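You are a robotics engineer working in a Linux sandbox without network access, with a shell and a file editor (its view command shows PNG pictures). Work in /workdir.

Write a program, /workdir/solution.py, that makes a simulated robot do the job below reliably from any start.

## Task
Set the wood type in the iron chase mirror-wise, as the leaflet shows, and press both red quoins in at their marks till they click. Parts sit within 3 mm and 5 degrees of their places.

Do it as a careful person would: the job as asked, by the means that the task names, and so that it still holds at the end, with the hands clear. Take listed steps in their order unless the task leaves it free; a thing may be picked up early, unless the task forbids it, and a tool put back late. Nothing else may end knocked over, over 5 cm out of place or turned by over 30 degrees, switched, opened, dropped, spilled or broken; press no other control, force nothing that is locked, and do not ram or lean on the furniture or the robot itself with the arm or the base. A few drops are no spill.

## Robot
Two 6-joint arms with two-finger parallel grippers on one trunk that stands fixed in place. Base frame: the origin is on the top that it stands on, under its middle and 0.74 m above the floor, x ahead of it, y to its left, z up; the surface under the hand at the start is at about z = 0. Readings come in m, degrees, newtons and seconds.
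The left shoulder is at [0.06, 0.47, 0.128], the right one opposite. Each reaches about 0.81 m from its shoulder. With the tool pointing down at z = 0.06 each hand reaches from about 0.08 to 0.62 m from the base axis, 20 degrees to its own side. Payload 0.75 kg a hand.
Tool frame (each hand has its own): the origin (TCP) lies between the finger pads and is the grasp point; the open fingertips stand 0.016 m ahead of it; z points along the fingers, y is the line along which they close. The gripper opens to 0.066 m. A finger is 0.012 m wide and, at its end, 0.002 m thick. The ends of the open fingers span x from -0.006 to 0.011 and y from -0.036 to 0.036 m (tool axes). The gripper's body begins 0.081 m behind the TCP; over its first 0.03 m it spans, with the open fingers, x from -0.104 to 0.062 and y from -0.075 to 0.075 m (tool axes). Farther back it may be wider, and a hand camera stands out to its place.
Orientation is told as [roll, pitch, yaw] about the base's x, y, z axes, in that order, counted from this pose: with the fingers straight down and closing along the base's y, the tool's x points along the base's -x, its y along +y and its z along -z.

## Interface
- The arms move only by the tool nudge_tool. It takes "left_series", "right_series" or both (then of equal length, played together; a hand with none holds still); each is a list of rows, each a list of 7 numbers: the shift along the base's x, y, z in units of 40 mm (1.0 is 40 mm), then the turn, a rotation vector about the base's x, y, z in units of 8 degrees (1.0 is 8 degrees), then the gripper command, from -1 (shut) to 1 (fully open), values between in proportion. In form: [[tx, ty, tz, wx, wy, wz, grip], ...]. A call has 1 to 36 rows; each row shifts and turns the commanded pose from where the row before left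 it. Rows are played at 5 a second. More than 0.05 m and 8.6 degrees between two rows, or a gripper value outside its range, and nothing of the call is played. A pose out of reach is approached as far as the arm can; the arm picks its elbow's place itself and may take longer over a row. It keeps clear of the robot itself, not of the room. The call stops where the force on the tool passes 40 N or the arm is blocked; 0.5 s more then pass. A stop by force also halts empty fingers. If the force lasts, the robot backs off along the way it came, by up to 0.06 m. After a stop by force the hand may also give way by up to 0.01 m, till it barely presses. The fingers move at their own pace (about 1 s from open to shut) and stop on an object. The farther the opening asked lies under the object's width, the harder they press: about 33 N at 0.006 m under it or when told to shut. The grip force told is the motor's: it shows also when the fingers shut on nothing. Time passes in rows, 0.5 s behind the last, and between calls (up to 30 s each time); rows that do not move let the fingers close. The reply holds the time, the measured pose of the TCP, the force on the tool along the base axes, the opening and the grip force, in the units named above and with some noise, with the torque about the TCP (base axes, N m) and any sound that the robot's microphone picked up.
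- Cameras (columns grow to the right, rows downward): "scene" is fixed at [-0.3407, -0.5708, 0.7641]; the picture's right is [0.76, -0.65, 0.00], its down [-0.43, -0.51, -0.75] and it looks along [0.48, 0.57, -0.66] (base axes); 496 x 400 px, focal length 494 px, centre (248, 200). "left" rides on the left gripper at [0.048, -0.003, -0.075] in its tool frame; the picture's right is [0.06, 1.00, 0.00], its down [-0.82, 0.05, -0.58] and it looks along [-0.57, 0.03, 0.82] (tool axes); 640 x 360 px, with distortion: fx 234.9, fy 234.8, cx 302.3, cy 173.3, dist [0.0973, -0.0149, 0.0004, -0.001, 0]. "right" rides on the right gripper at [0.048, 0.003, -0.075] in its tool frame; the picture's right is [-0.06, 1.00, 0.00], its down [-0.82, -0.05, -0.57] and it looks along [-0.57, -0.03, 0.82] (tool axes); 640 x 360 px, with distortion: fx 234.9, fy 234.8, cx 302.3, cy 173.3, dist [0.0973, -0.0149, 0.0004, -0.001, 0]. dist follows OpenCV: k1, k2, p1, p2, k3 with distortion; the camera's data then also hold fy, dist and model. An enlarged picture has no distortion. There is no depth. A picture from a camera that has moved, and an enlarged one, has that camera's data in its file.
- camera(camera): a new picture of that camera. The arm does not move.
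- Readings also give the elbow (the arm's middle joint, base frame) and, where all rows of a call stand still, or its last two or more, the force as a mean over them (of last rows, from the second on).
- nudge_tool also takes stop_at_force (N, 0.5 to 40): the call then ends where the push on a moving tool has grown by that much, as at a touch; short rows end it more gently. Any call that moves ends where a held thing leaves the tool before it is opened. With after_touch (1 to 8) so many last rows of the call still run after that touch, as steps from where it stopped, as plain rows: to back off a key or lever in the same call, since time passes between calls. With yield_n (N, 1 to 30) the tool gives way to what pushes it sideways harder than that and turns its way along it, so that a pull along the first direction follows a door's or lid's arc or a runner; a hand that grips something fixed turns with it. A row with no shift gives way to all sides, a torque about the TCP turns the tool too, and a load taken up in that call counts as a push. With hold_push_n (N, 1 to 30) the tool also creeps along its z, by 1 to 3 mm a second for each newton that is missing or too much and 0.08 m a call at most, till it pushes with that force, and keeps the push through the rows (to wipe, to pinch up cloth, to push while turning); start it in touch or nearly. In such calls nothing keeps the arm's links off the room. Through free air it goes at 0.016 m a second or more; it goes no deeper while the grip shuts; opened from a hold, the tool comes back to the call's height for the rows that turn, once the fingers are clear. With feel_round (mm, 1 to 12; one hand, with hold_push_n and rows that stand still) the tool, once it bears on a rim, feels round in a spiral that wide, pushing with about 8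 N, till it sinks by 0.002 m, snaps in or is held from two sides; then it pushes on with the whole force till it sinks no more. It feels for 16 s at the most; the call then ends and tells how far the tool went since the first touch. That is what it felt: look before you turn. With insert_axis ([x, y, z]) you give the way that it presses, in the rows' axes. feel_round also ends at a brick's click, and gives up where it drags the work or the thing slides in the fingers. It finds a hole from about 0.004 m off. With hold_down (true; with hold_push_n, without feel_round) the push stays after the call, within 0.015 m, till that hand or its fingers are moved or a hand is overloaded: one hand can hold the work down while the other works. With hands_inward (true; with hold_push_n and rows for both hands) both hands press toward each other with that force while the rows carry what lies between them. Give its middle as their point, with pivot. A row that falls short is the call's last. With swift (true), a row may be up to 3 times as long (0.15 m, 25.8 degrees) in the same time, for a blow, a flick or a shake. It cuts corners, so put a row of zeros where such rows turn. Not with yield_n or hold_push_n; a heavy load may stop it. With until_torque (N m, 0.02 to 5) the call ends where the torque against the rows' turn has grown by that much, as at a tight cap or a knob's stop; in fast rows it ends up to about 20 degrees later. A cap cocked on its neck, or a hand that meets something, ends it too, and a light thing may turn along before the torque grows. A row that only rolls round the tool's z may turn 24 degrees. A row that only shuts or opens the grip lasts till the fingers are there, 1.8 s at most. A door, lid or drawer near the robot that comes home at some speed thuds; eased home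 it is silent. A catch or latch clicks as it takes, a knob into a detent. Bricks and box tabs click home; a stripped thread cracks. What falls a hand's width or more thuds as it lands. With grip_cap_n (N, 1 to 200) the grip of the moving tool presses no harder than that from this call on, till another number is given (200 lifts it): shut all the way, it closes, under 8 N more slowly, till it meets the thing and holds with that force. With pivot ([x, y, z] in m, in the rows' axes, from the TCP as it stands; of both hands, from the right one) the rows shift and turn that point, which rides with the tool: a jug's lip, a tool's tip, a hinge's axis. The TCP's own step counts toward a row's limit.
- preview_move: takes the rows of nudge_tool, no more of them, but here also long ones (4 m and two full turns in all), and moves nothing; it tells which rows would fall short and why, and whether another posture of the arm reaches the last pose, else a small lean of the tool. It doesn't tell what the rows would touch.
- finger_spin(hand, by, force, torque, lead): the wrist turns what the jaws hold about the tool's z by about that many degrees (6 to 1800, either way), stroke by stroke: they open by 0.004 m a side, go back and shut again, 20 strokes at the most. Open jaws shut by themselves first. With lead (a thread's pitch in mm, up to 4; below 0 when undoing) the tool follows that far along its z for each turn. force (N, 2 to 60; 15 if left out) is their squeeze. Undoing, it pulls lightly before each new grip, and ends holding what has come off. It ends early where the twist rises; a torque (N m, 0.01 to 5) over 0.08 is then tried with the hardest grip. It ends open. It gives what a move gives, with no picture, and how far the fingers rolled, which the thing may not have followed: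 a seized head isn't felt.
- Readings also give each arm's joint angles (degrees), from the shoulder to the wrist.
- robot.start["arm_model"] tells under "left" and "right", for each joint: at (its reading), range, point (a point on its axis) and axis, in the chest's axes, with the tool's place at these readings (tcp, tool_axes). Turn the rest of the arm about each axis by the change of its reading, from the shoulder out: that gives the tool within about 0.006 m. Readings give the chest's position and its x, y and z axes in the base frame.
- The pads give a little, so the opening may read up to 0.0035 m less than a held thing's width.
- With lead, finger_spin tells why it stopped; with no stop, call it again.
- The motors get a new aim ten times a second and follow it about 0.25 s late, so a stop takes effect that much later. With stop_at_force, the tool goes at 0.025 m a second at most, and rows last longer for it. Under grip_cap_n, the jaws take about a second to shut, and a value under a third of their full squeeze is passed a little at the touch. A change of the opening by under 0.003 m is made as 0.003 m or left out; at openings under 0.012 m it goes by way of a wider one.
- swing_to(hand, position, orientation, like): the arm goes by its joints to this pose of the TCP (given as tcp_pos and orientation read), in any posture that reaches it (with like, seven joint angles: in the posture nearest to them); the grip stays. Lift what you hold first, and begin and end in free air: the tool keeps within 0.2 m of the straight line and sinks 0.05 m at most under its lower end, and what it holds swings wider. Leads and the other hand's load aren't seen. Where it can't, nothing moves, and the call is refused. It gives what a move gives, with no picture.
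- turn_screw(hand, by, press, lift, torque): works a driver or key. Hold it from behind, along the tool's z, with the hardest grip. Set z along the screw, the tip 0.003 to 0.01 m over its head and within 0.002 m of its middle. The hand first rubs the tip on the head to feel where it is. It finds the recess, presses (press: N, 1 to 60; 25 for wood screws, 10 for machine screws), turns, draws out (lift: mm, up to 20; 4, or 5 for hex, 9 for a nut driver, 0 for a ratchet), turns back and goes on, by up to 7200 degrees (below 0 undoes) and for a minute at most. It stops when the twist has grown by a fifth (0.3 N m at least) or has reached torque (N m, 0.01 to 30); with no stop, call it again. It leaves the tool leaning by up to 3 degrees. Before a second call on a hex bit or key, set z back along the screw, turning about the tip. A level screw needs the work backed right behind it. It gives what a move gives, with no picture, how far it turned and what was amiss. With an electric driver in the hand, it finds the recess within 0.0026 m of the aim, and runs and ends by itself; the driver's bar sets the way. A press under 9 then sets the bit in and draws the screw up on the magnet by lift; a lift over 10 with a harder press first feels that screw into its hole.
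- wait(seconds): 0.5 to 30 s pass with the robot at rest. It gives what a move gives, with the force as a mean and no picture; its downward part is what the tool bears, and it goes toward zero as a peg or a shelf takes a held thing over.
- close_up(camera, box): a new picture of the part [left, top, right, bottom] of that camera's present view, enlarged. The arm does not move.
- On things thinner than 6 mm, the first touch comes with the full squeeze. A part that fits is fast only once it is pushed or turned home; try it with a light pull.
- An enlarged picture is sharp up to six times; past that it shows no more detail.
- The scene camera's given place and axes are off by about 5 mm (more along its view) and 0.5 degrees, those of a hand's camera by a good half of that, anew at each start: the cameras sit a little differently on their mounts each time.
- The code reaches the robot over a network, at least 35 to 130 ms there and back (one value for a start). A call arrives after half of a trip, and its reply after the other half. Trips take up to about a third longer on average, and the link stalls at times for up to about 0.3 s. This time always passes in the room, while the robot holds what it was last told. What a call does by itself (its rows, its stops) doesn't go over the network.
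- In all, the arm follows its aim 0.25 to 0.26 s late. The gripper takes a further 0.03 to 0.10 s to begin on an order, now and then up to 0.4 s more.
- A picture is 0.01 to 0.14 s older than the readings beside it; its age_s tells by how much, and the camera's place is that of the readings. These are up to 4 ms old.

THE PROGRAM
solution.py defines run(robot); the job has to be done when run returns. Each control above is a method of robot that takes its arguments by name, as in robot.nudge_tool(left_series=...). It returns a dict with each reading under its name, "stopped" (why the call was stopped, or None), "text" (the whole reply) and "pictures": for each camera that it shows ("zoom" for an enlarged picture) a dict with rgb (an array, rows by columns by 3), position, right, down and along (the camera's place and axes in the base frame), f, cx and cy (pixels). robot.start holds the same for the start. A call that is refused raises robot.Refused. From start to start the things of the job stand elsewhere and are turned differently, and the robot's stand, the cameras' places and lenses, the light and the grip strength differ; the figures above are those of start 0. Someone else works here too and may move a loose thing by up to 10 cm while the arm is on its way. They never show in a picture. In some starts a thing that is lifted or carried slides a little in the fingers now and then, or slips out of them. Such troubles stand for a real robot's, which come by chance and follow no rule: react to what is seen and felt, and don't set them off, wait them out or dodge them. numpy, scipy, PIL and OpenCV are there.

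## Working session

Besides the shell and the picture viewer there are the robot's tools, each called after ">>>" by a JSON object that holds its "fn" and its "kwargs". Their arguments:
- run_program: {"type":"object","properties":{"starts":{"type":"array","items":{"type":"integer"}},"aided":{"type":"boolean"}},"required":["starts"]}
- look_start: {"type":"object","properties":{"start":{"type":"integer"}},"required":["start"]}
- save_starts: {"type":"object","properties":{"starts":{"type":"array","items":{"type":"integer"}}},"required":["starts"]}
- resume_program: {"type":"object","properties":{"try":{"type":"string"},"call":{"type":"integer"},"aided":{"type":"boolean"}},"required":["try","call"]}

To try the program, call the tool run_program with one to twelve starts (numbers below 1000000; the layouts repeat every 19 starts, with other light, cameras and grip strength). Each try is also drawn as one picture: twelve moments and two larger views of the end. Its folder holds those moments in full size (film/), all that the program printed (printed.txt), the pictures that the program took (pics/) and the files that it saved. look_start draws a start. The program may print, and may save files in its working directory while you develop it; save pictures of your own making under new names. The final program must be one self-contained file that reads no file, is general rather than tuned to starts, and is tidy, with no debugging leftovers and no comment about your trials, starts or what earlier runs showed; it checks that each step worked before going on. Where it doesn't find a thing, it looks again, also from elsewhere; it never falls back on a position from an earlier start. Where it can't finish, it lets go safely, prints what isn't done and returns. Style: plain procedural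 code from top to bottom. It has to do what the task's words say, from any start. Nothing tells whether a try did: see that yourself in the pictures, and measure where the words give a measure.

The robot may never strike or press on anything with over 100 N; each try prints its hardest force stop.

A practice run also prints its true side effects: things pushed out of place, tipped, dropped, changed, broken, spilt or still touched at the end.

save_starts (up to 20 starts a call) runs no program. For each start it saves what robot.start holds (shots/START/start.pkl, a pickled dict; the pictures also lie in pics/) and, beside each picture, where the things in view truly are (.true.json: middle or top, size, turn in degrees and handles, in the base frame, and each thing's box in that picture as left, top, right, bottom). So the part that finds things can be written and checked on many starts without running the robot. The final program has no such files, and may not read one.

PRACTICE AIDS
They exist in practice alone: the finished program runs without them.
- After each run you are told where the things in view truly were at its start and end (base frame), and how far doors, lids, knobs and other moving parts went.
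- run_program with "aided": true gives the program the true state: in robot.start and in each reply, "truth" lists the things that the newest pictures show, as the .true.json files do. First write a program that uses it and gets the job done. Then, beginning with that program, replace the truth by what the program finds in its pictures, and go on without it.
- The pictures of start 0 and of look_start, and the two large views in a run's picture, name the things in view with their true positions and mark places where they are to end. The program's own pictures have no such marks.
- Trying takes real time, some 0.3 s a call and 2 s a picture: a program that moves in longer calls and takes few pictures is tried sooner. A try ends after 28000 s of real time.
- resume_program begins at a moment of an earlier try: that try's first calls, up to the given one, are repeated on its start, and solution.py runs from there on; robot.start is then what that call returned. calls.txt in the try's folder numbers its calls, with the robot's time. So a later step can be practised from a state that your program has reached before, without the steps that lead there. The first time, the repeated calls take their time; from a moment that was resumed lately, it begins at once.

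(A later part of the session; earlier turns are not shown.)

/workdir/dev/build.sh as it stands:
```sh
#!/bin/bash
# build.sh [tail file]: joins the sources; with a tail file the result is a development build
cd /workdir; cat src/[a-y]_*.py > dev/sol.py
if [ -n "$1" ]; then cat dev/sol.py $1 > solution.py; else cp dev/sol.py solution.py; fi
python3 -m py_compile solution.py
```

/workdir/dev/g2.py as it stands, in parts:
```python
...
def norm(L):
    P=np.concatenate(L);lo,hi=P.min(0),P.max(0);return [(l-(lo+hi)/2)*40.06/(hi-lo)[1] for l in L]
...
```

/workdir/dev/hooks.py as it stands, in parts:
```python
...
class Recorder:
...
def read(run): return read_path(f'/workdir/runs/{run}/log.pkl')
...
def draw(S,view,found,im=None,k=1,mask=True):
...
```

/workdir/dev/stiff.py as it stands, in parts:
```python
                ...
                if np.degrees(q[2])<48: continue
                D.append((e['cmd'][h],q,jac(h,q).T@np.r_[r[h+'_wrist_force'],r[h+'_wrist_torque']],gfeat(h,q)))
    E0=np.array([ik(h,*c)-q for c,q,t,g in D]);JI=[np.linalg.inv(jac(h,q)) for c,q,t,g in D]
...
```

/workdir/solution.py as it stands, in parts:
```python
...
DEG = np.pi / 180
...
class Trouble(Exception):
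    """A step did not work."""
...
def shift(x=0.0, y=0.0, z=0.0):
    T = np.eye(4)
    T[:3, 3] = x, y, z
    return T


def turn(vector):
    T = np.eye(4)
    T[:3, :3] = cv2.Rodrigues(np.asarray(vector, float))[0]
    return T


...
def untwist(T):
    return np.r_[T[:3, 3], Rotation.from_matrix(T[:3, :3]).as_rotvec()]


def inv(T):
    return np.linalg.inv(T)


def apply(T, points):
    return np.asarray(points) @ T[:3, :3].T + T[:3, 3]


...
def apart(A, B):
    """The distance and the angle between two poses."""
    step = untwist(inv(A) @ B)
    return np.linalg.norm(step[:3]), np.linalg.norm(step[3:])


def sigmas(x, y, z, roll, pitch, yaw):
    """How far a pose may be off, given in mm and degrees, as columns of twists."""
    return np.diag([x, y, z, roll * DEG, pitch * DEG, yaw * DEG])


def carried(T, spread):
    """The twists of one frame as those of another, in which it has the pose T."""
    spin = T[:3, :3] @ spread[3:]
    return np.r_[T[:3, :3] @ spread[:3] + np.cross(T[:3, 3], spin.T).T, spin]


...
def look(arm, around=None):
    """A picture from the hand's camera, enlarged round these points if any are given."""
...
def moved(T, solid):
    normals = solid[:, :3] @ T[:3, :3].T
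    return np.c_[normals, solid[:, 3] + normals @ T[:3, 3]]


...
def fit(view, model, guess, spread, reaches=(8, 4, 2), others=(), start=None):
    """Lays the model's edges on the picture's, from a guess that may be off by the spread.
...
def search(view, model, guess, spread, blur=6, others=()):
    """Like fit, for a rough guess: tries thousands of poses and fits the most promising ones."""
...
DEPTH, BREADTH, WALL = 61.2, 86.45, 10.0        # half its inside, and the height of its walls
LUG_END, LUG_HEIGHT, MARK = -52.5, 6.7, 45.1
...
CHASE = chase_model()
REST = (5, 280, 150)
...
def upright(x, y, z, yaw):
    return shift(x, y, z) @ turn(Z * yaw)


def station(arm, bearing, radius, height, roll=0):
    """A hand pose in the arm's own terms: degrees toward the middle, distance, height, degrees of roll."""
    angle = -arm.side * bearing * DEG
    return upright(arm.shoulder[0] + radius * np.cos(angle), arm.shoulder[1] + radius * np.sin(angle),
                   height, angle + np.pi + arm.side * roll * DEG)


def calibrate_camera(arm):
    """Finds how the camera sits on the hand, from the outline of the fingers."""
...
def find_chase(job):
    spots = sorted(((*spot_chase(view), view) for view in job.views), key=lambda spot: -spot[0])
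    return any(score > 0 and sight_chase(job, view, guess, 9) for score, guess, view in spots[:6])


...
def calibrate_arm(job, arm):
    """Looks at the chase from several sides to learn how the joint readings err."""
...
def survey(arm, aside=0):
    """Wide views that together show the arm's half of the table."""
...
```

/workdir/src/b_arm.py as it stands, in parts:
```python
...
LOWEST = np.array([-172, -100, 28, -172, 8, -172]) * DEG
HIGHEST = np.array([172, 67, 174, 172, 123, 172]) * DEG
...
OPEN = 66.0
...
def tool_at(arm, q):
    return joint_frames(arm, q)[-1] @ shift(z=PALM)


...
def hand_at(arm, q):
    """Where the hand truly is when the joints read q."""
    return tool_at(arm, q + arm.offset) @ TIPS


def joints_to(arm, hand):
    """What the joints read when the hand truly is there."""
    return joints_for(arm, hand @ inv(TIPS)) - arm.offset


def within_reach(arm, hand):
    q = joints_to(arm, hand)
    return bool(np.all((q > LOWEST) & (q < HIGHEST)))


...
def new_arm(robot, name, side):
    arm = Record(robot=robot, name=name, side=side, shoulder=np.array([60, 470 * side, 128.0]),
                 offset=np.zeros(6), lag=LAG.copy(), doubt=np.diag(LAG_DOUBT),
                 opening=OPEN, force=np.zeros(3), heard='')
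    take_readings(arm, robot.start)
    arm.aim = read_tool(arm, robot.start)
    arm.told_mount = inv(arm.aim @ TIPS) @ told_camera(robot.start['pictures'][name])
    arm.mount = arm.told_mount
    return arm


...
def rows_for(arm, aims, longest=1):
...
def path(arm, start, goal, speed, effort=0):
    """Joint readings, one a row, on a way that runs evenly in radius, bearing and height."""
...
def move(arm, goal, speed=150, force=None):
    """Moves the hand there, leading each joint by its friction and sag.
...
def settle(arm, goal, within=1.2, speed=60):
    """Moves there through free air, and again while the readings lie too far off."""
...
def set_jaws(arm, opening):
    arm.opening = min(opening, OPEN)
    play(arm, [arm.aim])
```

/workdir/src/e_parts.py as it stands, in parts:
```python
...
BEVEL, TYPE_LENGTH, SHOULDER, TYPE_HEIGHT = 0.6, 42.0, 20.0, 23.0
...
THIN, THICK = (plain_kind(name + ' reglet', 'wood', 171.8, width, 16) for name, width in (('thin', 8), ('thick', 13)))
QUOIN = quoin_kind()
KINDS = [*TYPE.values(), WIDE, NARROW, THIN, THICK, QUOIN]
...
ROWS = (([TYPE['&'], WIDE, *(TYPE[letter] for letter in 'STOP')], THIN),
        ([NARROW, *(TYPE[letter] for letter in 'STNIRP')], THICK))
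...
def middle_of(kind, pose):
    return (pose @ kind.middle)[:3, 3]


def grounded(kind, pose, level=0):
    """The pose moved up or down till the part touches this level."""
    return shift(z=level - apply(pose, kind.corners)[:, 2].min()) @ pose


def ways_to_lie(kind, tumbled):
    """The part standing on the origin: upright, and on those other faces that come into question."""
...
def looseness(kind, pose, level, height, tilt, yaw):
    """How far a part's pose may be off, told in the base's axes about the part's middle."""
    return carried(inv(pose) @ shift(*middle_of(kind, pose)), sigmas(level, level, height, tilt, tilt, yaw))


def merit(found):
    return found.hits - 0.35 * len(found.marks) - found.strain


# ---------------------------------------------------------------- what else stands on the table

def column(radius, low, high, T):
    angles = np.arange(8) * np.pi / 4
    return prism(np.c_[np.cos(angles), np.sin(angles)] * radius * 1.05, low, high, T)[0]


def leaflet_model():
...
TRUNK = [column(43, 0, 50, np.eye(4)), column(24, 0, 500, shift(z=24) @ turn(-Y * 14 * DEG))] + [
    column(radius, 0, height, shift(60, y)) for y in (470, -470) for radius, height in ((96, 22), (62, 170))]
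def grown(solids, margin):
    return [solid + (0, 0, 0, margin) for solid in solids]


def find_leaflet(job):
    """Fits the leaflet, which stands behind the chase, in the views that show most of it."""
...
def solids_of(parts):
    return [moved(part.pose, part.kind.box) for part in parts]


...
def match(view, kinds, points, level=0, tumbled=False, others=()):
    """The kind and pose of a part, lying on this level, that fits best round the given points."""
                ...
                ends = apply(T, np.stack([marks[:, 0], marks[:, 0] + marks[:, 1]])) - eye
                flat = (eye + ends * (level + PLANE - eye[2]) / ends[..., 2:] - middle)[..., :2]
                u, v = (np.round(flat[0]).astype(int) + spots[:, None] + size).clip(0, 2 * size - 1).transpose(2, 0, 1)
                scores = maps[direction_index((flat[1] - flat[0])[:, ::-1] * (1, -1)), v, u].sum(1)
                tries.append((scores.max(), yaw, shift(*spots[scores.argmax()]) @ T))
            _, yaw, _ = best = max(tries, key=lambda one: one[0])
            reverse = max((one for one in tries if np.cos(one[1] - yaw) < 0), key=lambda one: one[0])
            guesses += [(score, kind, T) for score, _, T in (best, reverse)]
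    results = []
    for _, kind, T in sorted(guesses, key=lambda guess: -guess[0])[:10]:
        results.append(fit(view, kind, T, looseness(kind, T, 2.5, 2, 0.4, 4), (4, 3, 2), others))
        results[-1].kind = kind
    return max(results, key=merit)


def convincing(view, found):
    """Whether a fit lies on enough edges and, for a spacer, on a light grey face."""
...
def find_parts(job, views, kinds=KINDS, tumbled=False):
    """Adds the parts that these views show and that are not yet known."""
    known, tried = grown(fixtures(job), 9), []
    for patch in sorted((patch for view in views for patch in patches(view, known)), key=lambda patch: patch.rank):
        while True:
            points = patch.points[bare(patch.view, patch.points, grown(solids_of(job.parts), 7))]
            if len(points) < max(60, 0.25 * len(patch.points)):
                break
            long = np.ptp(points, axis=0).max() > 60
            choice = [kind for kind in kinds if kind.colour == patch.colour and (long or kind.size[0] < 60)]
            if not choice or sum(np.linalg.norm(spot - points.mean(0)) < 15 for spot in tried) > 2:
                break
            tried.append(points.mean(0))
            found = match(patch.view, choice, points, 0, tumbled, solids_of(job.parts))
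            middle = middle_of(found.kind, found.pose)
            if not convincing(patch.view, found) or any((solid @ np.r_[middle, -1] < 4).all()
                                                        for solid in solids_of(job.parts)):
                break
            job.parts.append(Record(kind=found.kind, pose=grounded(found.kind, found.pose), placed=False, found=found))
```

```bash
cd /workdir; python3 - <<'E'
p='src/e_parts.py';s=open(p).read()
s=s.replace('''def merit(found):
    return found.hits - 0.35 * len(found.marks) - found.strain
''','''def merit(found):
    return found.hits - 0.35 * len(found.marks) - found.strain


def fit_part(view, kind, guess, spread, others=(), reach=3.0):
    """Fits a part, seeking its edges up to reach (mm) from where they are guessed."""
    scale = view.focal[0] / np.linalg.norm(middle_of(kind, guess) - view.camera[:3, 3])
    found = fit(view, kind, guess, spread, np.geomspace(max(4, reach * scale), 2, 4).round(), others)
    found.kind = kind
    return found
''')
s=s.replace('''    results = []
    for _, kind, T in sorted(guesses, key=lambda guess: -guess[0])[:10]:
        results.append(fit(view, kind, T, looseness(kind, T, 2.5, 2, 0.4, 4), (4, 3, 2), others))
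        results[-1].kind = kind
    return max(results, key=merit)
''','''    results = sorted((fit_part(view, kind, T, looseness(kind, T, 2.5, 2, 0.5, 4), others)
                      for _, kind, T in sorted(guesses, key=lambda guess: -guess[0])[:10]), key=merit)
    results[-1].rivals = {found.kind.name: merit(results[-1]) - merit(found) for found in results}
    results[-1].lead = merit(results[-1]) - merit(results[-2])
    return results[-1]
''')
s=s.replace("job.parts.append(Record(kind=found.kind, pose=grounded(found.kind, found.pose), placed=False, found=found))",
"job.parts.append(Record(kind=found.kind, pose=grounded(found.kind, found.pose), rivals=found.rivals,\n                                    sure=False, place=None))")
open(p,'w').write(s)
p='src/b_arm.py';s=open(p).read()
s=s.replace("force=np.zeros(3), heard='')","force=np.zeros(3), heard='', load=None)")
open(p,'w').write(s)
E
cat > src/f_plan.py <<'E'
# ---------------------------------------------------------------- planning

HOVER = 45          # how far above its grip the hand comes and goes
TABLE = np.array([(0, 0, 1, 0.0)])
FINGER_POINTS = np.array([(x, y, z) for z in (0, 5, 10, 16, 23, 32, 45, 60)
                          for x in np.linspace(-5 - 0.36 * z, 5 + 0.2 * z, 3) for y in (0.1 * z, 2 + 0.45 * z)]
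                         + [(27, 24, 61), (-32, 36, 75), (18, 30, 84)])
BODY_POINTS = np.array([(x, y * side, z) for side in (1, -1) for x, y, z in (
    (62, 21, 79), (75, 21, 98), (75, 21, 140), (25, 75, 97), (-35, 75, 97), (25, 75, 130), (-35, 75, 130),
    (-72, 45, 97), (-108, 18, 97), (-108, 18, 135), (30, 35, 190), (-30, 35, 190), (30, 30, 250), (-30, 30, 250))])


def hand_points(opening):
    finger = FINGER_POINTS + Y * opening / 2
    return np.r_[finger, finger * (1, -1, 1), BODY_POINTS]


def part_points(kind):
    x, y = (np.linspace(-size / 2, size / 2, int(size / 12) + 2) for size in kind.size[:2])
    return np.stack(np.meshgrid(x, y, (0, kind.size[2])), -1).reshape(-1, 3)


def stacked(solids):
    return np.array([np.resize(solid, (10, 4)) for solid in solids])


def clearance(points, solids):
    """For each point, how far it is from the nearest of the stacked solids at least."""
    return (solids[..., :3] @ points.T - solids[..., 3:]).max(1).min(0)


def room_without(job, part):
    """The solids that the hand has to keep off while it deals with this part."""
    return stacked(solids_of(other for other in job.parts if other is not part) + grown([job.leaflet], 8)
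                   + [moved(job.chase, solid) for solid in CHASE.solids] + grown(TRUNK, 10))


def hand_room(hand, opening, room):
    points = apply(hand, hand_points(opening))
    body = len(BODY_POINTS)
    gaps = clearance(points, room)
    return min(gaps[:-body].min(), gaps[-body:].min() - 7, points[-body:, 2].min() - 7)


def trunk_room(hand, opening):
    return clearance(apply(hand, hand_points(opening)), stacked(TRUNK)).min()


def awkwardness(arm, hand):
    """How badly a pose suits the arm; infinite where it is out of reach."""
    q = joints_to(arm, shift(z=HOVER) @ hand)
    if np.any((q < LOWEST + 4 * DEG) | (q > HIGHEST - 5 * DEG)):
        return np.inf
    _, _, elbow, _, pitch, roll = q / DEG
    excess = np.array([(55 - elbow) / 12, (35 - pitch) / 12, (pitch - 105) / 8, (abs(roll) - 145) / 12,
                       np.arccos(min(hand[2, 2], 1)) / DEG / 22])
    return (excess.clip(0) ** 2).sum()


def cost_at(arm, hand, opening, room):
    cost = awkwardness(arm, hand)
    if cost == np.inf:
        return cost
    gap = hand_room(hand, opening, room)
    return cost + (max(0, 11 - gap) / 4) ** 2 if gap > 1 else np.inf


def route(job, arm, goal):
    """The stops of a way through free air to the goal, drawn in and lifted as far as need be."""
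    room = room_without(job, arm.load and arm.load.part)

    def gap(hand):
        gaps = [hand_room(hand, arm.opening if arm.load is None else arm.width, room)]
        if arm.load:
            points = apply(hand @ inv(arm.load.grip), part_points(arm.load.part.kind))
            gaps += [clearance(points, room).min(), points[:, 2].min()]
        return min(gaps)

    def drawn_in(hand, reach, lift):
        line = (hand[:3, 3] - arm.shoulder) * (1, 1, 0)
        radius = np.linalg.norm(line)
        return shift(*line * (np.clip(radius, 240, reach) / radius - 1) + Z * lift) @ hand

    enough = min(9, gap(arm.hand) - 1, gap(goal) - 1)
    best = (-np.inf, [goal])
    for detour in (None, (480, 25), (400, 25), (320, 25), (400, 80), (280, 80)):
        stops = [drawn_in(hand, *detour) for hand in (arm.hand, goal) if detour] + [goal]
        if all(within_reach(arm, stop) for stop in stops):
            hands = [hand_at(arm, q) for start, end in zip([arm.hand] + stops, stops)
                     for q in path(arm, start, end, 70)]
            least = min(gap(hand) if trunk_room(hand, arm.width) > 30 or apart(hand, goal)[0] < 90
                        or apart(hand, arm.hand)[0] < 90 else 0 for hand in hands)
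            if least >= enough:
                return stops
            best = max(best, (least, stops), key=lambda one: one[0])
    return best[1]


def travel(job, arm, goal):
    for other in job.arms:
        if other is not arm and apart(other.hand, station(other, *REST))[0] > 30:
            for stop in route(job, other, station(other, *REST)):
                move(other, stop, 200)
    for stop in route(job, arm, goal):
        move(arm, stop, 120 if arm.load else 200)


def allowed(arm, hand, opening):
    """Whether the robot, which keeps clear of itself, lets the hand go there."""
    if trunk_room(hand, opening) > 40:
        return True
    line = (hand[:3, 3] - arm.shoulder) * (1, 1, 0)
    stops = [shift(*line * (300 / np.linalg.norm(line) - 1) + Z * 90) @ hand, shift(z=HOVER) @ hand, hand]
    aims = [tool_at(arm, q) for start, end in zip([arm.hand] + stops, stops) for q in path(arm, start, end, 500)]
    rows = [row[:6] + [2 * opening / OPEN - 1] for row in rows_for(arm, aims, 10)]
    return 'short' not in arm.robot.preview_move(**{arm.name + '_series': rows})['text']


def span(kind, grip):
    """The part's width between the jaws."""
    return abs(grip[:3, 1]) @ kind.size


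def open_for(kind, grip):
    return min(span(kind, grip) + 14, OPEN)


def setting_grips(kind):
    """The grips (the hand in the part's frame) with which a part can go into the chase."""
    height = 14 if kind is QUOIN else 11 if kind is THICK else kind.size[2] / 2 - 0.5
    leans = (0, 10, -10) + (20, -20) * (kind is not QUOIN and kind is not THICK)
    return [shift(z=height + 0.04 * abs(lean)) @ turn(Z * yaw) @ turn(Y * lean * DEG)
            for yaw in (0, np.pi) for lean in leans]


def moving_grips(kind, pose):
    """The grips with which a part can be lifted from wherever it lies."""
    grips = []
    up = pose[2, :3]
    for jaws in np.r_[np.eye(3), -np.eye(3)]:
        if abs(jaws) @ kind.size < 50 and abs(jaws @ up) < 0.6:
            level = np.eye(4)
            level[:3, 0] = np.cross(jaws, up) / np.linalg.norm(np.cross(jaws, up))
            level[:3, 1:3] = np.c_[jaws, np.cross(level[:3, 0], jaws)]
            depth = abs(level[:3, 2]) @ kind.size / 2
            level[:3, 3] = kind.middle[:3, 3] + level[:3, 2] * max(depth - 13, 7.5 - depth, 0)
            grips += [level @ turn(Y * lean * DEG) for lean in (0, 15, -15, 27, -27, 38, -36, 47)]
    return grips


def uprightness(kind, pose):
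    """The part's pose, told in that one of its like-looking ways which stands most upright."""
    return max((pose @ half for half in kind.turns), key=lambda T: round(T[2, 2], 3))


def free_rests(job, kind, room, count, tumbled):
    """Poses on free table in which the part could be put down, with a cost for being cramped."""
    faces = ways_to_lie(kind, True)[:3 if tumbled else 1]
    points = part_points(kind)
    for _ in range(12 * count):
        x, y, yaw = job.dice.uniform(30, 480), job.dice.normal(0, 170), job.dice.uniform(-np.pi, np.pi)
        pose = upright(x, y, 0, yaw) @ faces[job.dice.integers(len(faces))]
        corners = apply(pose, points)
        gap = clearance(corners, room).min()
        if gap > 12 and corners[:, 0].min() > 0 and abs(y) < 450:
            yield pose, (max(0, 28 - gap) / 10) ** 2
            count -= 1
            if not count:
                return


def plan(job, part, slot):
    """The next step for a part: an arm, a grip, and a pose on the table unless it goes straight in."""
    kind = part.kind
    part.pose = uprightness(kind, part.pose)
    room = room_without(job, part)
    outside = stacked(grown([job.leaflet], 15) + grown(TRUNK, 32))
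    endings = []
    for arm in job.arms:
        for grip in setting_grips(kind):
            hand = job.chase @ slot.start @ grip
            cost = cost_at(arm, hand, span(kind, grip) + 5, outside) + awkwardness(arm, hand)
            endings += [(cost, arm, grip, half) for half in kind.turns[:2] if cost < np.inf]
    endings.sort(key=lambda ending: ending[0])

    def straight_in(pose, ask):
        best = Record(cost=np.inf)
        for cost, arm, grip, half in endings if pose[2, 2] > 0.98 else ():
            if cost < best.cost:
                hand, opening = pose @ half @ grip, open_for(kind, grip)
                cost += cost_at(arm, hand, opening, room)
                if cost < best.cost and (allowed(arm, hand, opening) if ask else trunk_room(hand, opening) > 32):
                    best = Record(cost=cost, arm=arm, grip=grip, half=half, rest=None)
        return best

    best = straight_in(part.pose, True)
    if best.cost < 6:
        return best
    picks = sorted(((cost_at(arm, part.pose @ grip, open_for(kind, grip), room), arm, grip)
                    for arm in job.arms for grip in moving_grips(kind, part.pose)), key=lambda pick: pick[0])
    picks = [(cost, arm, grip) for cost, arm, grip in picks
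             if cost < np.inf and allowed(arm, part.pose @ grip, open_for(kind, grip))]
    rests = [(cramp + 5 + min(straight_in(pose, False).cost, 40 - 15 * pose[2, 2] + abs(pose[1, 3]) / 40), pose)
             for pose, cramp in free_rests(job, kind, room, 350, part.pose[2, 2] < -0.5)]
    for ahead, pose in sorted(rests, key=lambda rest: rest[0]):
        for cost, arm, grip in picks:
            if cost + ahead >= best.cost:
                break
            put = way_down(arm, kind, grip, pose, room)
            if cost + ahead + put.cost < best.cost:
                best = Record(cost=cost + ahead + put.cost, arm=arm, grip=grip, half=np.eye(4), rest=put)
    if best.cost == np.inf:
        raise Trouble('no hand can get at the %s' % kind.name)
    return best


def way_down(arm, kind, grip, pose, room):
    """How to let go of a part so that it comes to lie in this pose; it may tip the last few degrees."""
    best = Record(cost=np.inf)
    lean = np.arctan2(-(pose @ grip)[2, 0], (pose @ grip)[2, 2]) / DEG
    if abs((pose @ grip)[2, 1]) > 0.1:
        return best
    for tip in (0, 8, 15) if abs(lean) > 30 else (0,):
        if -40 < lean - tip * np.sign(lean) < 52:
            release = grounded(kind, pose @ grip @ turn(-Y * tip * np.sign(lean) * DEG) @ inv(grip))
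            hand, opening = release @ grip, open_for(kind, grip)
            cost = cost_at(arm, hand, opening, room) + (tip / 10) ** 2
            if cost < best.cost and trunk_room(hand, opening) > 32:
                best = Record(cost=cost, pose=pose, release=release)
    return best


E
cat > src/g_hand.py <<'E'
# ---------------------------------------------------------------- handling

def around(kind, pose, margin):
    return apply(pose, kind.corners + margin * np.sign(kind.corners - kind.middle[:3, 3]) * (1, 1, 0.3))


def in_the_way(job, part):
    """The solids that may hide a part."""
    return solids_of(other for other in job.parts if other is not part) + [moved(job.chase, solid)
                                                                          for solid in CHASE.solids]


def nearest_like(kind, pose, expected):
    return min((pose @ half for half in kind.turns), key=lambda T: apart(T, expected)[1])


def identify(job, arm, part):
    """Makes sure, from close by, what the part is and how it lies; returns its pose as this arm sees it."""
    find_parts(job, [look(arm)])
    kind, level = part.kind, apply(part.pose, part.kind.corners)[:, 2].min()
    view = look(arm, around(kind, part.pose, 16))
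    found = fit_part(view, kind, part.pose, looseness(kind, part.pose, 3, 2.5, 0.6, 3), in_the_way(job, part), 4)
    if not part.sure or not convincing(view, found) or found.share < 0.65:
        kinds = [other for other in KINDS if other.colour == kind.colour and (other.size[0] > 60) == (kind.size[0] > 60)]
        points = middle_of(kind, part.pose) + [x * part.pose[:3, 0] * max(1, kind.size[0] / 40) + y * part.pose[:3, 1]
                                               + z * part.pose[:3, 2] for x in (-9, 9) for y in (-9, 9) for z in (-9, 9)]
        again = match(view, kinds, points, level, kind is QUOIN, in_the_way(job, part))
        found = max(again, found, key=merit)
    note('identify', part, found, view)
    if not convincing(view, found):
        lose(job, part)
        raise Trouble('the %s is not where it was' % kind.name)
    seen = nearest_like(found.kind, found.pose, part.pose)
    distance, angle = apart(seen @ found.kind.middle, part.pose @ kind.middle)
    part.kind, part.pose, part.sure = found.kind, grounded(found.kind, seen, level), True
    if found.kind is not kind or distance > 9 or angle > 8 * DEG:
        raise Trouble('the %s lies otherwise than thought' % found.kind.name)
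    return seen


def lose(job, part):
    """Notes that a part has gone from its place, so that it is sought round there."""
    job.parts = [other for other in job.parts if other is not part]
    job.lost.append(Record(kind=part.kind, spot=middle_of(part.kind, part.pose)))


def check_grip(job, arm):
    """Measures how the held part sits between the fingers."""
    kind, grip = arm.load.part.kind, arm.load.grip
    if arm.width < span(kind, grip) - 4:
        raise Trouble('the %s has slipped out' % kind.name)
    guess = arm.hand @ inv(grip)
    view = look(arm, around(kind, guess, 7) if kind.size[0] < 60 else None)
    found = fit_part(view, kind, guess, carried(grip, sigmas(1.5, 0.4, 1.5, 0.6, 1.5, 0.6)), reach=2.5)
    if found.share < 0.6:
        found = max(found, *(fit_part(view, kind, T, carried(grip, sigmas(2, 0.4, 2, 0.6, 4, 0.6)))
                             for T in (arm.hand @ shift(x, 0, z) @ turn(Y * pitch * DEG) @ inv(grip)
                                       for x in (-4, 0, 4) for z in (0, -4) for pitch in range(-24, 25, 8))), key=merit)
    note('grip', arm.load.part, found, view)
    if found.share < 0.45:
        raise Trouble('the %s cannot be made out in the hand' % kind.name)
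    arm.load.grip = inv(found.pose) @ view.hand


def pick_up(job, arm, part, grip):
    kind = part.kind
    arm.opening = OPEN
    hover = shift(z=HOVER) @ part.pose @ grip
    lookout = shift(z=20) @ hover @ shift(x=50)
    long = kind.size[0] > 60 and cost_at(arm, shift(z=-30) @ lookout, OPEN, room_without(job, part)) < 30
    travel(job, arm, lookout if long else hover)
    count = len(job.parts)
    seen = identify(job, arm, part)
    if len(job.parts) > count and hand_room(seen @ grip, open_for(kind, grip), room_without(job, part)) < 1:
        raise Trouble('something has come to lie beside the %s' % kind.name)
    arm.opening = open_for(kind, grip)
    move(arm, shift(z=20) @ seen @ grip, 80)
    view = look(arm, around(kind, seen, 7) if kind.size[0] < 60 else None)
    found = fit_part(view, kind, seen, looseness(kind, seen, 1, 1, 0.3, 0.5), in_the_way(job, part), 2.5)
    note('second', part, found, view)
    if found.share < 0.45:
        raise Trouble('the %s is no longer below the hand' % kind.name)
    settle(arm, found.pose @ grip, 1.3, 50)
    grip = inv(found.pose) @ arm.hand
    set_jaws(arm, 0)
    if abs(arm.width + 1 - span(kind, grip)) > 3:
        raise Trouble('the jaws have missed the %s' % kind.name)
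    square = min((turn(vector * np.pi / 2) for vector in np.r_[[0 * X], np.eye(3)[[0, 2]], -np.eye(3)[[0, 2]], [2 * Z]]),
                 key=lambda T: -T[:3, 1] @ grip[:3, 1])[:3, 1]
    grip[:3, :3] = turn(np.cross(grip[:3, 1], square))[:3, :3] @ grip[:3, :3]
    grip[:3, 3] -= square * (square @ (grip - kind.middle)[:3, 3])
    arm.load = Record(part=part, grip=grip)
    move(arm, shift(z=HOVER) @ arm.hand, 60)
    check_grip(job, arm)


def let_go(arm, pose, gap):
    """Stops pressing, opens the jaws by this gap and rises from the part, which is left in this pose."""
    part = arm.load.part
    move(arm, arm.hand, 30, (0, 0, -0.3))
    set_jaws(arm, max(span(part.kind, arm.load.grip) + gap, 12.5))
    part.pose, arm.load = pose, None
    move(arm, shift(z=HOVER) @ arm.hand, 40)


def put_down(job, arm, rest):
    part = arm.load.part
    travel(job, arm, shift(z=HOVER) @ rest.release @ arm.load.grip)
    part.pose = arm.hand @ inv(arm.load.grip)
    find_parts(job, [look(arm)])
    if clearance(apply(rest.pose, part_points(part.kind)), room_without(job, part)).min() < 8:
        raise Trouble('the place for the %s is taken' % part.kind.name)
    check_grip(job, arm)
    hand = rest.release @ arm.load.grip
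    move(arm, shift(z=6) @ hand, 60)
    move(arm, shift(z=-1.5) @ hand, 20, (0, 0, -1.5))
    let_go(arm, shift(*(arm.hand - hand)[:2, 3]) @ rest.pose, 12)


def see_chase(job, arm):
    """The chase's pose as this arm sees it from where it is."""
    view = look(arm)
    if arm.load:
        arm.load.part.pose = arm.hand @ inv(arm.load.grip)
    spread = carried(inv(job.chase) @ view.hand, sigmas(1, 1, 1, 0.25, 0.25, 0.25))
    found = fit(view, CHASE, job.chase, 2.5 * spread, (12, 6, 3, 2), solids_of(job.parts))
    if found.share < 0.6:
        found = max(found, search(view, CHASE, job.chase, 6 * spread, 8, solids_of(job.parts)), key=merit)
    note('chase', None, found, view)
    if found.share < 0.5:
        raise Trouble('the chase cannot be made out')
    return found.pose


def measure_place(job, arm, chase, part, guess):
    """Where a part lies in the chase, from an enlarged picture; None if it is not near the guess."""
    kind, pose = part.kind, chase @ guess
    others = ([moved(chase @ other.place, other.kind.box) for other in job.parts
               if other.place is not None and other is not part] + [moved(chase, solid) for solid in CHASE.solids])
    view = look(arm, around(kind, pose, 8) if kind.size[0] < 60 else None)
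    found = fit_part(view, kind, pose, looseness(kind, pose, 1.5, 1.5, 0.7, 1.5), others)
    note('place', part, found, view, inv(chase) @ found.pose)
    return inv(chase) @ found.pose if found.share > 0.5 else None


def new_slot(home, short=0, low=2.0, tilt=0):
    """Where a part belongs in the chase, and how it goes in.

    It is set down this much short of its place; before that it is pressed to the left,
    with its left end this low over the floor and tilted down by so many degrees.
    """
    return Record(home=home, start=shift(x=-short) @ home, low=low, tilt=tilt * DEG)


def set_down(job, arm, slot):
    """Brings the held part down on the chase's floor, against what lies to its left."""
    part = arm.load.part
    left = apply(slot.start, part.kind.corners)[:, 1].max()
    leaning = shift(0, left, slot.low) @ turn(-X * slot.tilt) @ shift(y=-left) @ slot.start
    for attempt in range(4):
        hand = job.chase @ shift(0, -3.5, 35 - slot.low) @ leaning @ arm.load.grip
        if attempt:
            move(arm, shift(z=(hand - arm.hand)[2, 3]) @ arm.hand, 40)
        travel(job, arm, hand)
        check_grip(job, arm)
        chase = see_chase(job, arm)
        settle(arm, chase @ shift(0, -3.5, 24 - slot.low) @ leaning @ arm.load.grip, 1.2)
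        settle(arm, chase @ shift(y=-3.5) @ leaning @ arm.load.grip, 1.2, 40)
        trace('low', inv(slot.start) @ inv(chase) @ arm.hand @ inv(arm.load.grip))
        press = chase[:3, 1] * (2.5 + attempt)
        move(arm, chase @ shift(y=0.3) @ leaning @ arm.load.grip, 20, press)
        trace('left', inv(slot.start) @ inv(chase) @ arm.hand @ inv(arm.load.grip))
        move(arm, chase @ shift(y=0.3) @ slot.start @ arm.load.grip, 15, press - 3 * Z)
        place = inv(chase) @ arm.hand @ inv(arm.load.grip)
        trace('down', inv(slot.start) @ place)
        if apply(place, part.kind.corners[::2])[:, 2].max() < (5 if part.kind is QUOIN else 3.5):
            return chase, place
    raise Trouble('the %s does not go down into its place' % part.kind.name)


def press_home(arm, hand):
    """Presses down harder and harder till it clicks."""
    arm.heard = ''
    for force in (8, 14, 20, 25, 29, 33):
        move(arm, hand, 20, -force * Z)
        trace('press %d' % force, inv(hand) @ arm.hand, arm)
        if 'click' in arm.heard:
            return True
    return False


def insert(job, arm, slot):
    part = arm.load.part
    chase, place = set_down(job, arm, slot)
    if part.kind is QUOIN:
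        part.clicked = press_home(arm, arm.hand)
        place = inv(chase) @ arm.hand @ inv(arm.load.grip)
    let_go(arm, job.chase @ place, 4)
    arm.opening = OPEN
    set_jaws(arm, OPEN)
    place = measure_place(job, arm, see_chase(job, arm), part, grounded(part.kind, place))
    if place is None:
        lose(job, part)
        raise Trouble('the %s is not where it was set down' % part.kind.name)
    part.pose = job.chase @ place
    miss = untwist(inv(slot.start) @ place)
    if np.linalg.norm(miss[3:]) > 4 * DEG or abs(miss[2]) > 3 or np.linalg.norm(miss[:2]) > 6:
        raise Trouble('the %s does not sit right' % part.kind.name)
    part.place, part.slot = place, slot


def push_home(job, part):
    """Pushes a part toward the far wall with the tips of the shut fingers, leaning so that they touch it low."""
    half = part.kind.size[1] / 2
    y = part.place[1, 3]
    fingers = [turn(-Y * 28 * DEG) @ shift(x=-2) @ turn(Z * yaw) for yaw in (np.pi / 2, -np.pi / 2)]
    outside = stacked(grown([job.leaflet], 15) + grown(TRUNK, 25))
    behind, home = shift(part.place[0, 3] - half - 2.5, y, 7), shift(part.slot.home[0, 3] - half + 0.5, y, 7)
    _, arm, tips = min(((cost_at(arm, job.chase @ behind @ tips, 0, outside), arm, tips)
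                        for arm in job.arms for tips in fingers), key=lambda way: way[0])
    arm.opening = OPEN
    if arm.width > 30 or apart(arm.hand, job.chase @ behind @ tips)[1] > 10 * DEG:
        travel(job, arm, job.chase @ shift(z=HOVER) @ behind @ tips)
        arm.chase = see_chase(job, arm)
        set_jaws(arm, 0)
    arm.opening = 0
    settle(arm, arm.chase @ shift(z=22) @ behind @ tips)
    settle(arm, arm.chase @ behind @ tips, 1.5, 30)
    move(arm, arm.chase @ home @ tips, 20, arm.chase[:3, 0] * 3)
    reached = (inv(arm.chase) @ arm.hand @ inv(tips))[0, 3]
    trace('push ' + part.kind.name, inv(home) @ inv(arm.chase) @ arm.hand @ inv(tips))
    move(arm, arm.hand @ inv(tips) @ shift(x=-3) @ tips, 20, (0, 0, 0))
    move(arm, shift(z=26) @ arm.hand, 50)
    part.place = shift(x=min(reached + half, part.slot.home[0, 3]) - part.place[0, 3]) @ part.place
    part.pose = job.chase @ part.place


E
cat > src/h_run.py <<'E'
# ---------------------------------------------------------------- the job

def look_round(job, spot):
    """Wide views of the table round this spot."""
    arm = min(job.arms, key=lambda arm: np.linalg.norm((spot - arm.shoulder)[:2]))
    line = spot - arm.shoulder
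    bearing, radius = -arm.side * np.arctan2(line[1], line[0]) / DEG, np.hypot(*line[:2])
    views = []
    for roll, aside, short in ((0, 0, 0), (90, 0, 0), (-90, 0, 0), (0, 0, 90), (45, -70, -30), (-45, 70, -30)):
        distance = np.clip(radius - short, 190, 480)
        hand = station(arm, bearing + aside / distance / DEG, distance, 170, roll)
        if cost_at(arm, shift(z=-HOVER) @ hand, OPEN, room_without(job, None)) < 20 and trunk_room(hand, OPEN) > 40:
            arm.opening = OPEN
            travel(job, arm, hand)
            views.append(look(arm))
    return views


def choose(job, kind, slot):
    """A loose part that is of this kind, or else the likeliest to be; looks for more where there is none."""
    for attempt in range(3):
        while job.lost:
            lost = job.lost.pop()
            views = look_round(job, lost.spot)
            find_parts(job, views)
            find_parts(job, views, [lost.kind], True)
        loose = [part for part in job.parts if part.place is None and part.kind.colour == kind.colour]
        fitting = [part for part in loose if part.kind is kind]
        if fitting:
            return min(fitting, key=lambda part: abs(part.pose[1, 3] - (job.chase @ slot.home)[1, 3]))
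        doubtful = [part for part in loose if not part.sure and part.rivals.get(kind.name, 999) < 60 + 1000 * attempt]
        if doubtful:
            part = min(doubtful, key=lambda part: part.rivals.get(kind.name, 999))
            part.kind = kind
            return part
        for arm in job.arms:
            arm.opening = OPEN
            travel(job, arm, station(arm, *REST))
            find_parts(job, survey(arm, 5 * (-1) ** attempt), tumbled=attempt > 0)
    raise Trouble('no %s is to be seen' % kind.name)


def recover(job):
    """Leaves both hands empty and in free air."""
    for arm in job.arms:
        load = arm.load
        if load and arm.width < span(load.part.kind, load.grip) - 4:
            load.part.pose, arm.load = arm.hand @ inv(load.grip), None
            lose(job, load.part)
        if arm.load is None and 1 < arm.width < 50 and arm.opening == 0:
            set_jaws(arm, arm.width + 6)
        if arm.hand[2, 3] < 55:
            move(arm, shift(z=60 - arm.hand[2, 3]) @ arm.hand, 40)
        if arm.load:
            kind, room = load.part.kind, room_without(job, load.part)
            rests = [way_down(arm, kind, load.grip, pose, room) for pose, _ in free_rests(job, kind, room, 400, True)]
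            put_down(job, arm, min(rests, key=lambda rest: rest.cost))


def set_part(job, kind, slot):
    for _ in range(14):
        try:
            recover(job)
            part = choose(job, kind, slot)
            step = plan(job, part, slot)
            tell(part, step)
            part.pose = part.pose @ step.half
            pick_up(job, step.arm, part, step.grip)
            if step.rest is None:
                insert(job, step.arm, slot)
                return part
            put_down(job, step.arm, step.rest)
        except Trouble as trouble:
            print('Trying again:', trouble)
    raise Trouble('the %s is not set' % kind.name)


def get_bearings(job):
    for arm in job.arms:
        calibrate_camera(arm)
    for arm in job.arms:
        job.views += survey(arm)
    if not find_chase(job):
        raise Trouble('the chase is not to be seen')
    for arm in job.arms:
        calibrate_arm(job, arm)
    find_leaflet(job)
    find_parts(job, job.views)


def set_forme(job):
    far = DEPTH
    for (row, reglet), short in zip(ROWS, (6.5, 9)):
        left, parts = BREADTH, []
        for kind in row:
            home = upright(far - TYPE_LENGTH / 2, left - kind.size[0] / 2, 0, -np.pi / 2)
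            parts.append(set_part(job, kind, new_slot(home, short, 14 if len(parts) == len(row) - 1 else 2.5)))
            left -= kind.size[0]
        far -= TYPE_LENGTH + reglet.size[1]
        home = upright(far + reglet.size[1] / 2, BREADTH - reglet.size[0] / 2, 0, -np.pi / 2)
        if reglet is THICK:
            for part in parts:
                push_home(job, part)
        push_home(job, set_part(job, reglet, new_slot(home, 6.3 if reglet is THICK else short + 11, 4, 4)))
        for part in parts:
            part.place = part.slot.home
            part.pose = job.chase @ part.place
    for y in (MARK, -MARK):
        set_part(job, QUOIN, new_slot(shift((far - DEPTH) / 2, y + 0.4), 0, 3, 10))


def run(robot):
    job = Record(arms=[new_arm(robot, 'left', 1), new_arm(robot, 'right', -1)], views=[], sightings=[],
                 parts=[], lost=[], dice=np.random.default_rng(0))
    try:
        get_bearings(job)
        set_forme(job)
    except Trouble as trouble:
        print('Not done:', trouble)
    recover(job)
    for arm in job.arms:
        travel(job, arm, station(arm, *REST))
E
cat > dev/t4.py <<'E'


import sys; sys.path.insert(0,'/workdir/dev')
import hooks, dbg
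dbg.attach(globals())
E
cat > dev/dbg.py <<'E'
"""Development logging: wraps run() and gives note/trace/tell."""
import hooks,numpy as np,cv2,types,pickle,time,os,traceback,builtins
def attach(G,replay=None):
    S=types.SimpleNamespace(**G);DEG=G['DEG'];st=types.SimpleNamespace(robot=None,t0=time.time(),f=None,job=None)
    def log(*a):
        print('[%d]'%st.robot.n,*a,file=st.f or None,flush=True)
    def six(T): return ' '.join('%.1f'%v for v in G['untwist'](T)/(1,1,1,DEG,DEG,DEG))
    def note(what,part,found,view,extra=None):
        s='%s %s share %.2f n %d strain %.1f'%(what,found.kind.name if hasattr(found,'kind') else '',found.share,len(found.marks),found.strain)
        if hasattr(found,'lead'): s+=' lead %.0f'%found.lead
        if what=='grip': s+=' | moved '+six(G['inv'](view.hand)@found.pose@view.arm.load.grip)+' | grip '+six(G['inv'](found.pose)@view.hand)+' w %.1f'%view.arm.width
        elif what=='chase': s+=' | '+six(G['inv'](st.job.chase)@found.pose)
        elif extra is not None: s+=' | '+six(extra)
        else: s+=' | '+six(found.pose)
        log('   ',s)
        if st.f:
            os.makedirs('fit',exist_ok=True);cv2.imwrite('fit/%04d_%s.jpg'%(st.robot.n,what),hooks.draw(S,view,found,mask=False)[:,:,::-1])
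    def trace(what,T,arm=None):
        r=st.robot.last;log('   ',what,six(T),*([r.get(arm.name+'_wrist_force'),[l for l in r['text'].split('\n') if 'click' in l or 'sound' in l or 'hear' in l]] if arm else []))
    def tell(part,step):
        log(part.kind.name,six(part.pose),step.arm.name,'cost %.1f'%step.cost,'grip',six(step.grip),'' if step.rest is None else 'via '+six(step.rest.pose),'t %.0f'%(time.time()-st.t0))
    def pr(*a):
        builtins.print('[%d]'%st.robot.n,*a)
        if st.f: log('!!',*a)
    G.update(note=note,trace=trace,tell=tell,print=pr)
    gb=G['get_bearings']
    def get_bearings(job):
        st.job=job;gb(job)
        log('chase',six(job.chase),[np.round(a.offset/DEG,1) for a in job.arms],len(job.sightings))
        log([(p.kind.name.replace('letter ',''),*np.round(p.pose[:2,3]).astype(int).tolist()) for p in job.parts])
    G['get_bearings']=get_bearings
    run0=G['run']
    def run(robot):
        if replay: st.robot=robot
        else: st.robot=hooks.Recorder(robot);st.f=open('dbg.txt','w')
        run0(st.robot)
    G['run']=run
    return st
E
dev/build.sh dev/t4.py; python3 -m pyflakes solution.py 2>/dev/null | head
```

```text
(no output)
```

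>>> {"fn": "run_program", "kwargs": {"starts": [0,1], "aided": true}}

```text
start 0: the program ran to its end; ended at 916 s after 512 calls; force stops 0; side effects: none; picture: runs/016_start0/film.png
truly, at the start (base frame, m): letter p block middle [0.109, -0.023, 0.012], turned 157.0 degrees; letter o block middle [0.318, 0.181, 0.012], turned 28.0 degrees; letter t block middle [0.366, -0.162, 0.012], turned 69.0 degrees; letter s block middle [0.446, 0.377, 0.012], turned -167.0 degrees; wide spacer middle [0.424, 0.047, 0.008], turned -162.0 degrees; ampersand block middle [0.289, -0.214, 0.012], turned 163.0 degrees; thin reglet middle [0.266, 0.317, 0.008], turned 141.0 degrees; letter p block middle [0.014, 0.31, 0.012], turned 65.0 degrees; letter r block middle [0.504, -0.312, 0.012], turned 177.0 degrees; letter i block middle [0.159, 0.295, 0.012], turned -111.0 degrees; letter n block middle [0.158, -0.152, 0.012], turned -13.0 degrees; letter t block middle [0.097, 0.174, 0.012], turned 144.0 degrees; letter s block middle [0.326, -0.283, 0.012], turned 133.0 degrees; narrow spacer middle [0.147, 0.074, 0.008], turned 179.0 degrees; thick reglet middle [0.056, -0.241, 0.008], turned -98.0 degrees; wedge quoin middle [0.386, 0.152, 0.008], turned -175.0 degrees
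truly, at the end (base frame, m): letter p block middle [0.32, -0.072, 0.024], turned -90.0 degrees; letter o block middle [0.322, -0.042, 0.024], turned 90.0 degrees; letter t block middle [0.318, -0.014, 0.024], turned -90.0 degrees; letter s block middle [0.446, 0.377, 0.012], turned -167.0 degrees; wide spacer middle [0.318, 0.038, 0.02], turned -90.0 degrees; ampersand block middle [0.32, 0.068, 0.024], turned -90.0 degrees; thin reglet middle [0.266, 0.317, 0.008], turned 141.0 degrees; letter p block middle [0.014, 0.31, 0.012], turned 65.0 degrees; letter r block middle [0.504, -0.312, 0.012], turned 177.0 degrees; letter i block middle [0.159, 0.295, 0.012], turned -111.0 degrees; letter n block middle [0.158, -0.152, 0.012], turned -13.0 degrees; letter t block middle [0.097, 0.174, 0.012], turned 144.0 degrees; letter s block middle [0.321, 0.012, 0.024], turned -90.0 degrees; narrow spacer middle [0.147, 0.074, 0.008], turned 179.0 degrees; thick reglet middle [0.056, -0.241, 0.008], turned -98.0 degrees; wedge quoin middle [0.386, 0.152, 0.008], turned -175.0 degrees
[247] Trying again: the chase cannot be made out
[258] Trying again: the letter P is not where it was
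[274] Trying again: the letter P is not where it was
[299] Trying again: the chase cannot be made out
[329] Trying again: the chase cannot be made out
[341] Trying again: the chase cannot be made out
[361] Trying again: the chase cannot be made out
[381] Trying again: the chase cannot be made out
[401] Trying again: the chase cannot be made out
[412] Trying again: the letter P is not where it was
[437] Trying again: the chase cannot be made out
[467] Trying again: the chase cannot be made out
[479] Trying again: the chase cannot be made out
[509] Trying again: the chase cannot be made out
[509] Not done: the letter P is not set

start 1: the program ran to its end; ended at 1516 s after 887 calls; force stops 0; side effects: none; picture: runs/016_start1/film.png
truly, at the start (base frame, m): letter p block middle [0.139, -0.233, 0.012], turned -25.0 degrees; letter o block middle [0.191, 0.216, 0.012], turned 89.0 degrees; letter t block middle [0.452, -0.183, 0.012], turned 75.0 degrees; letter s block middle [0.035, 0.294, 0.012], turned -61.0 degrees; wide spacer middle [0.335, 0.281, 0.008], turned 119.0 degrees; ampersand block middle [0.174, -0.119, 0.012], turned 169.0 degrees; thin reglet middle [0.402, 0.249, 0.008], turned 90.0 degrees; letter p block middle [0.305, 0.2, 0.012], turned -90.0 degrees; letter r block middle [0.148, 0.0, 0.012], turned 123.0 degrees; letter i block middle [0.273, 0.293, 0.012], turned -33.0 degrees; letter n block middle [0.454, -0.032, 0.012], turned 158.0 degrees; letter t block middle [0.048, 0.107, 0.012], turned 30.0 degrees; narrow spacer middle [0.082, 0.216, 0.008], turned -137.0 degrees; thick reglet middle [0.416, -0.308, 0.008], turned 169.0 degrees; wedge quoin middle [0.43, 0.099, 0.008], turned -100.0 degrees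; wedge quoin middle [0.448, -0.107, 0.008], turned 113.0 degrees
truly, at the end (base frame, m): letter p block middle [0.322, -0.072, 0.024], turned -90.0 degrees; letter o block middle [0.32, -0.043, 0.024], turned 91.0 degrees; letter t block middle [0.324, -0.014, 0.024], turned -89.0 degrees; letter s block middle [0.325, 0.012, 0.024], turned -90.0 degrees; wide spacer middle [0.317, 0.038, 0.02], turned 90.0 degrees; ampersand block middle [0.321, 0.068, 0.024], turned -90.0 degrees; thin reglet middle [0.205, 0.27, 0.004], turned 130.0 degrees; letter p block middle [0.305, 0.2, 0.012], turned -90.0 degrees; letter r block middle [0.148, 0.0, 0.012], turned 123.0 degrees; letter i block middle [0.273, 0.293, 0.012], turned -33.0 degrees; letter n block middle [0.454, -0.032, 0.012], turned 158.0 degrees; letter t block middle [0.048, 0.107, 0.012], turned 30.0 degrees; narrow spacer middle [0.082, 0.216, 0.008], turned -137.0 degrees; thick reglet middle [0.416, -0.308, 0.008], turned 169.0 degrees; wedge quoin middle [0.43, 0.099, 0.008], turned -100.0 degrees; wedge quoin middle [0.448, -0.107, 0.008], turned 113.0 degrees
[191] Trying again: the letter I lies otherwise than thought
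[254] Trying again: the letter P cannot be made out in the hand
[330] Trying again: the thin reglet does not go down into its place
[388] Trying again: the thin reglet does not go down into its place
[449] Trying again: the thin reglet does not go down into its place
[509] Trying again: the thin reglet does not go down into its place
[569] Trying again: the thin reglet does not go down into its place
[624] Trying again: the thin reglet does not go down into its place
[680] Trying again: the thin reglet does not go down into its place
[735] Trying again: the thin reglet does not go down into its place
[790] Trying again: the thin reglet does not go down into its place
[848] Trying again: the thin reglet does not go down into its place
[865] Trying again: the left arm was stopped: stopped in row 7 (left hand): the held thing left the tool; the commanded pose is now the measured one
[881] Trying again: no hand can get at the thin reglet
[883] Trying again: no hand can get at the thin reglet
[885] Trying again: no hand can get at the thin reglet
[885] Not done: the thin reglet is not set
```

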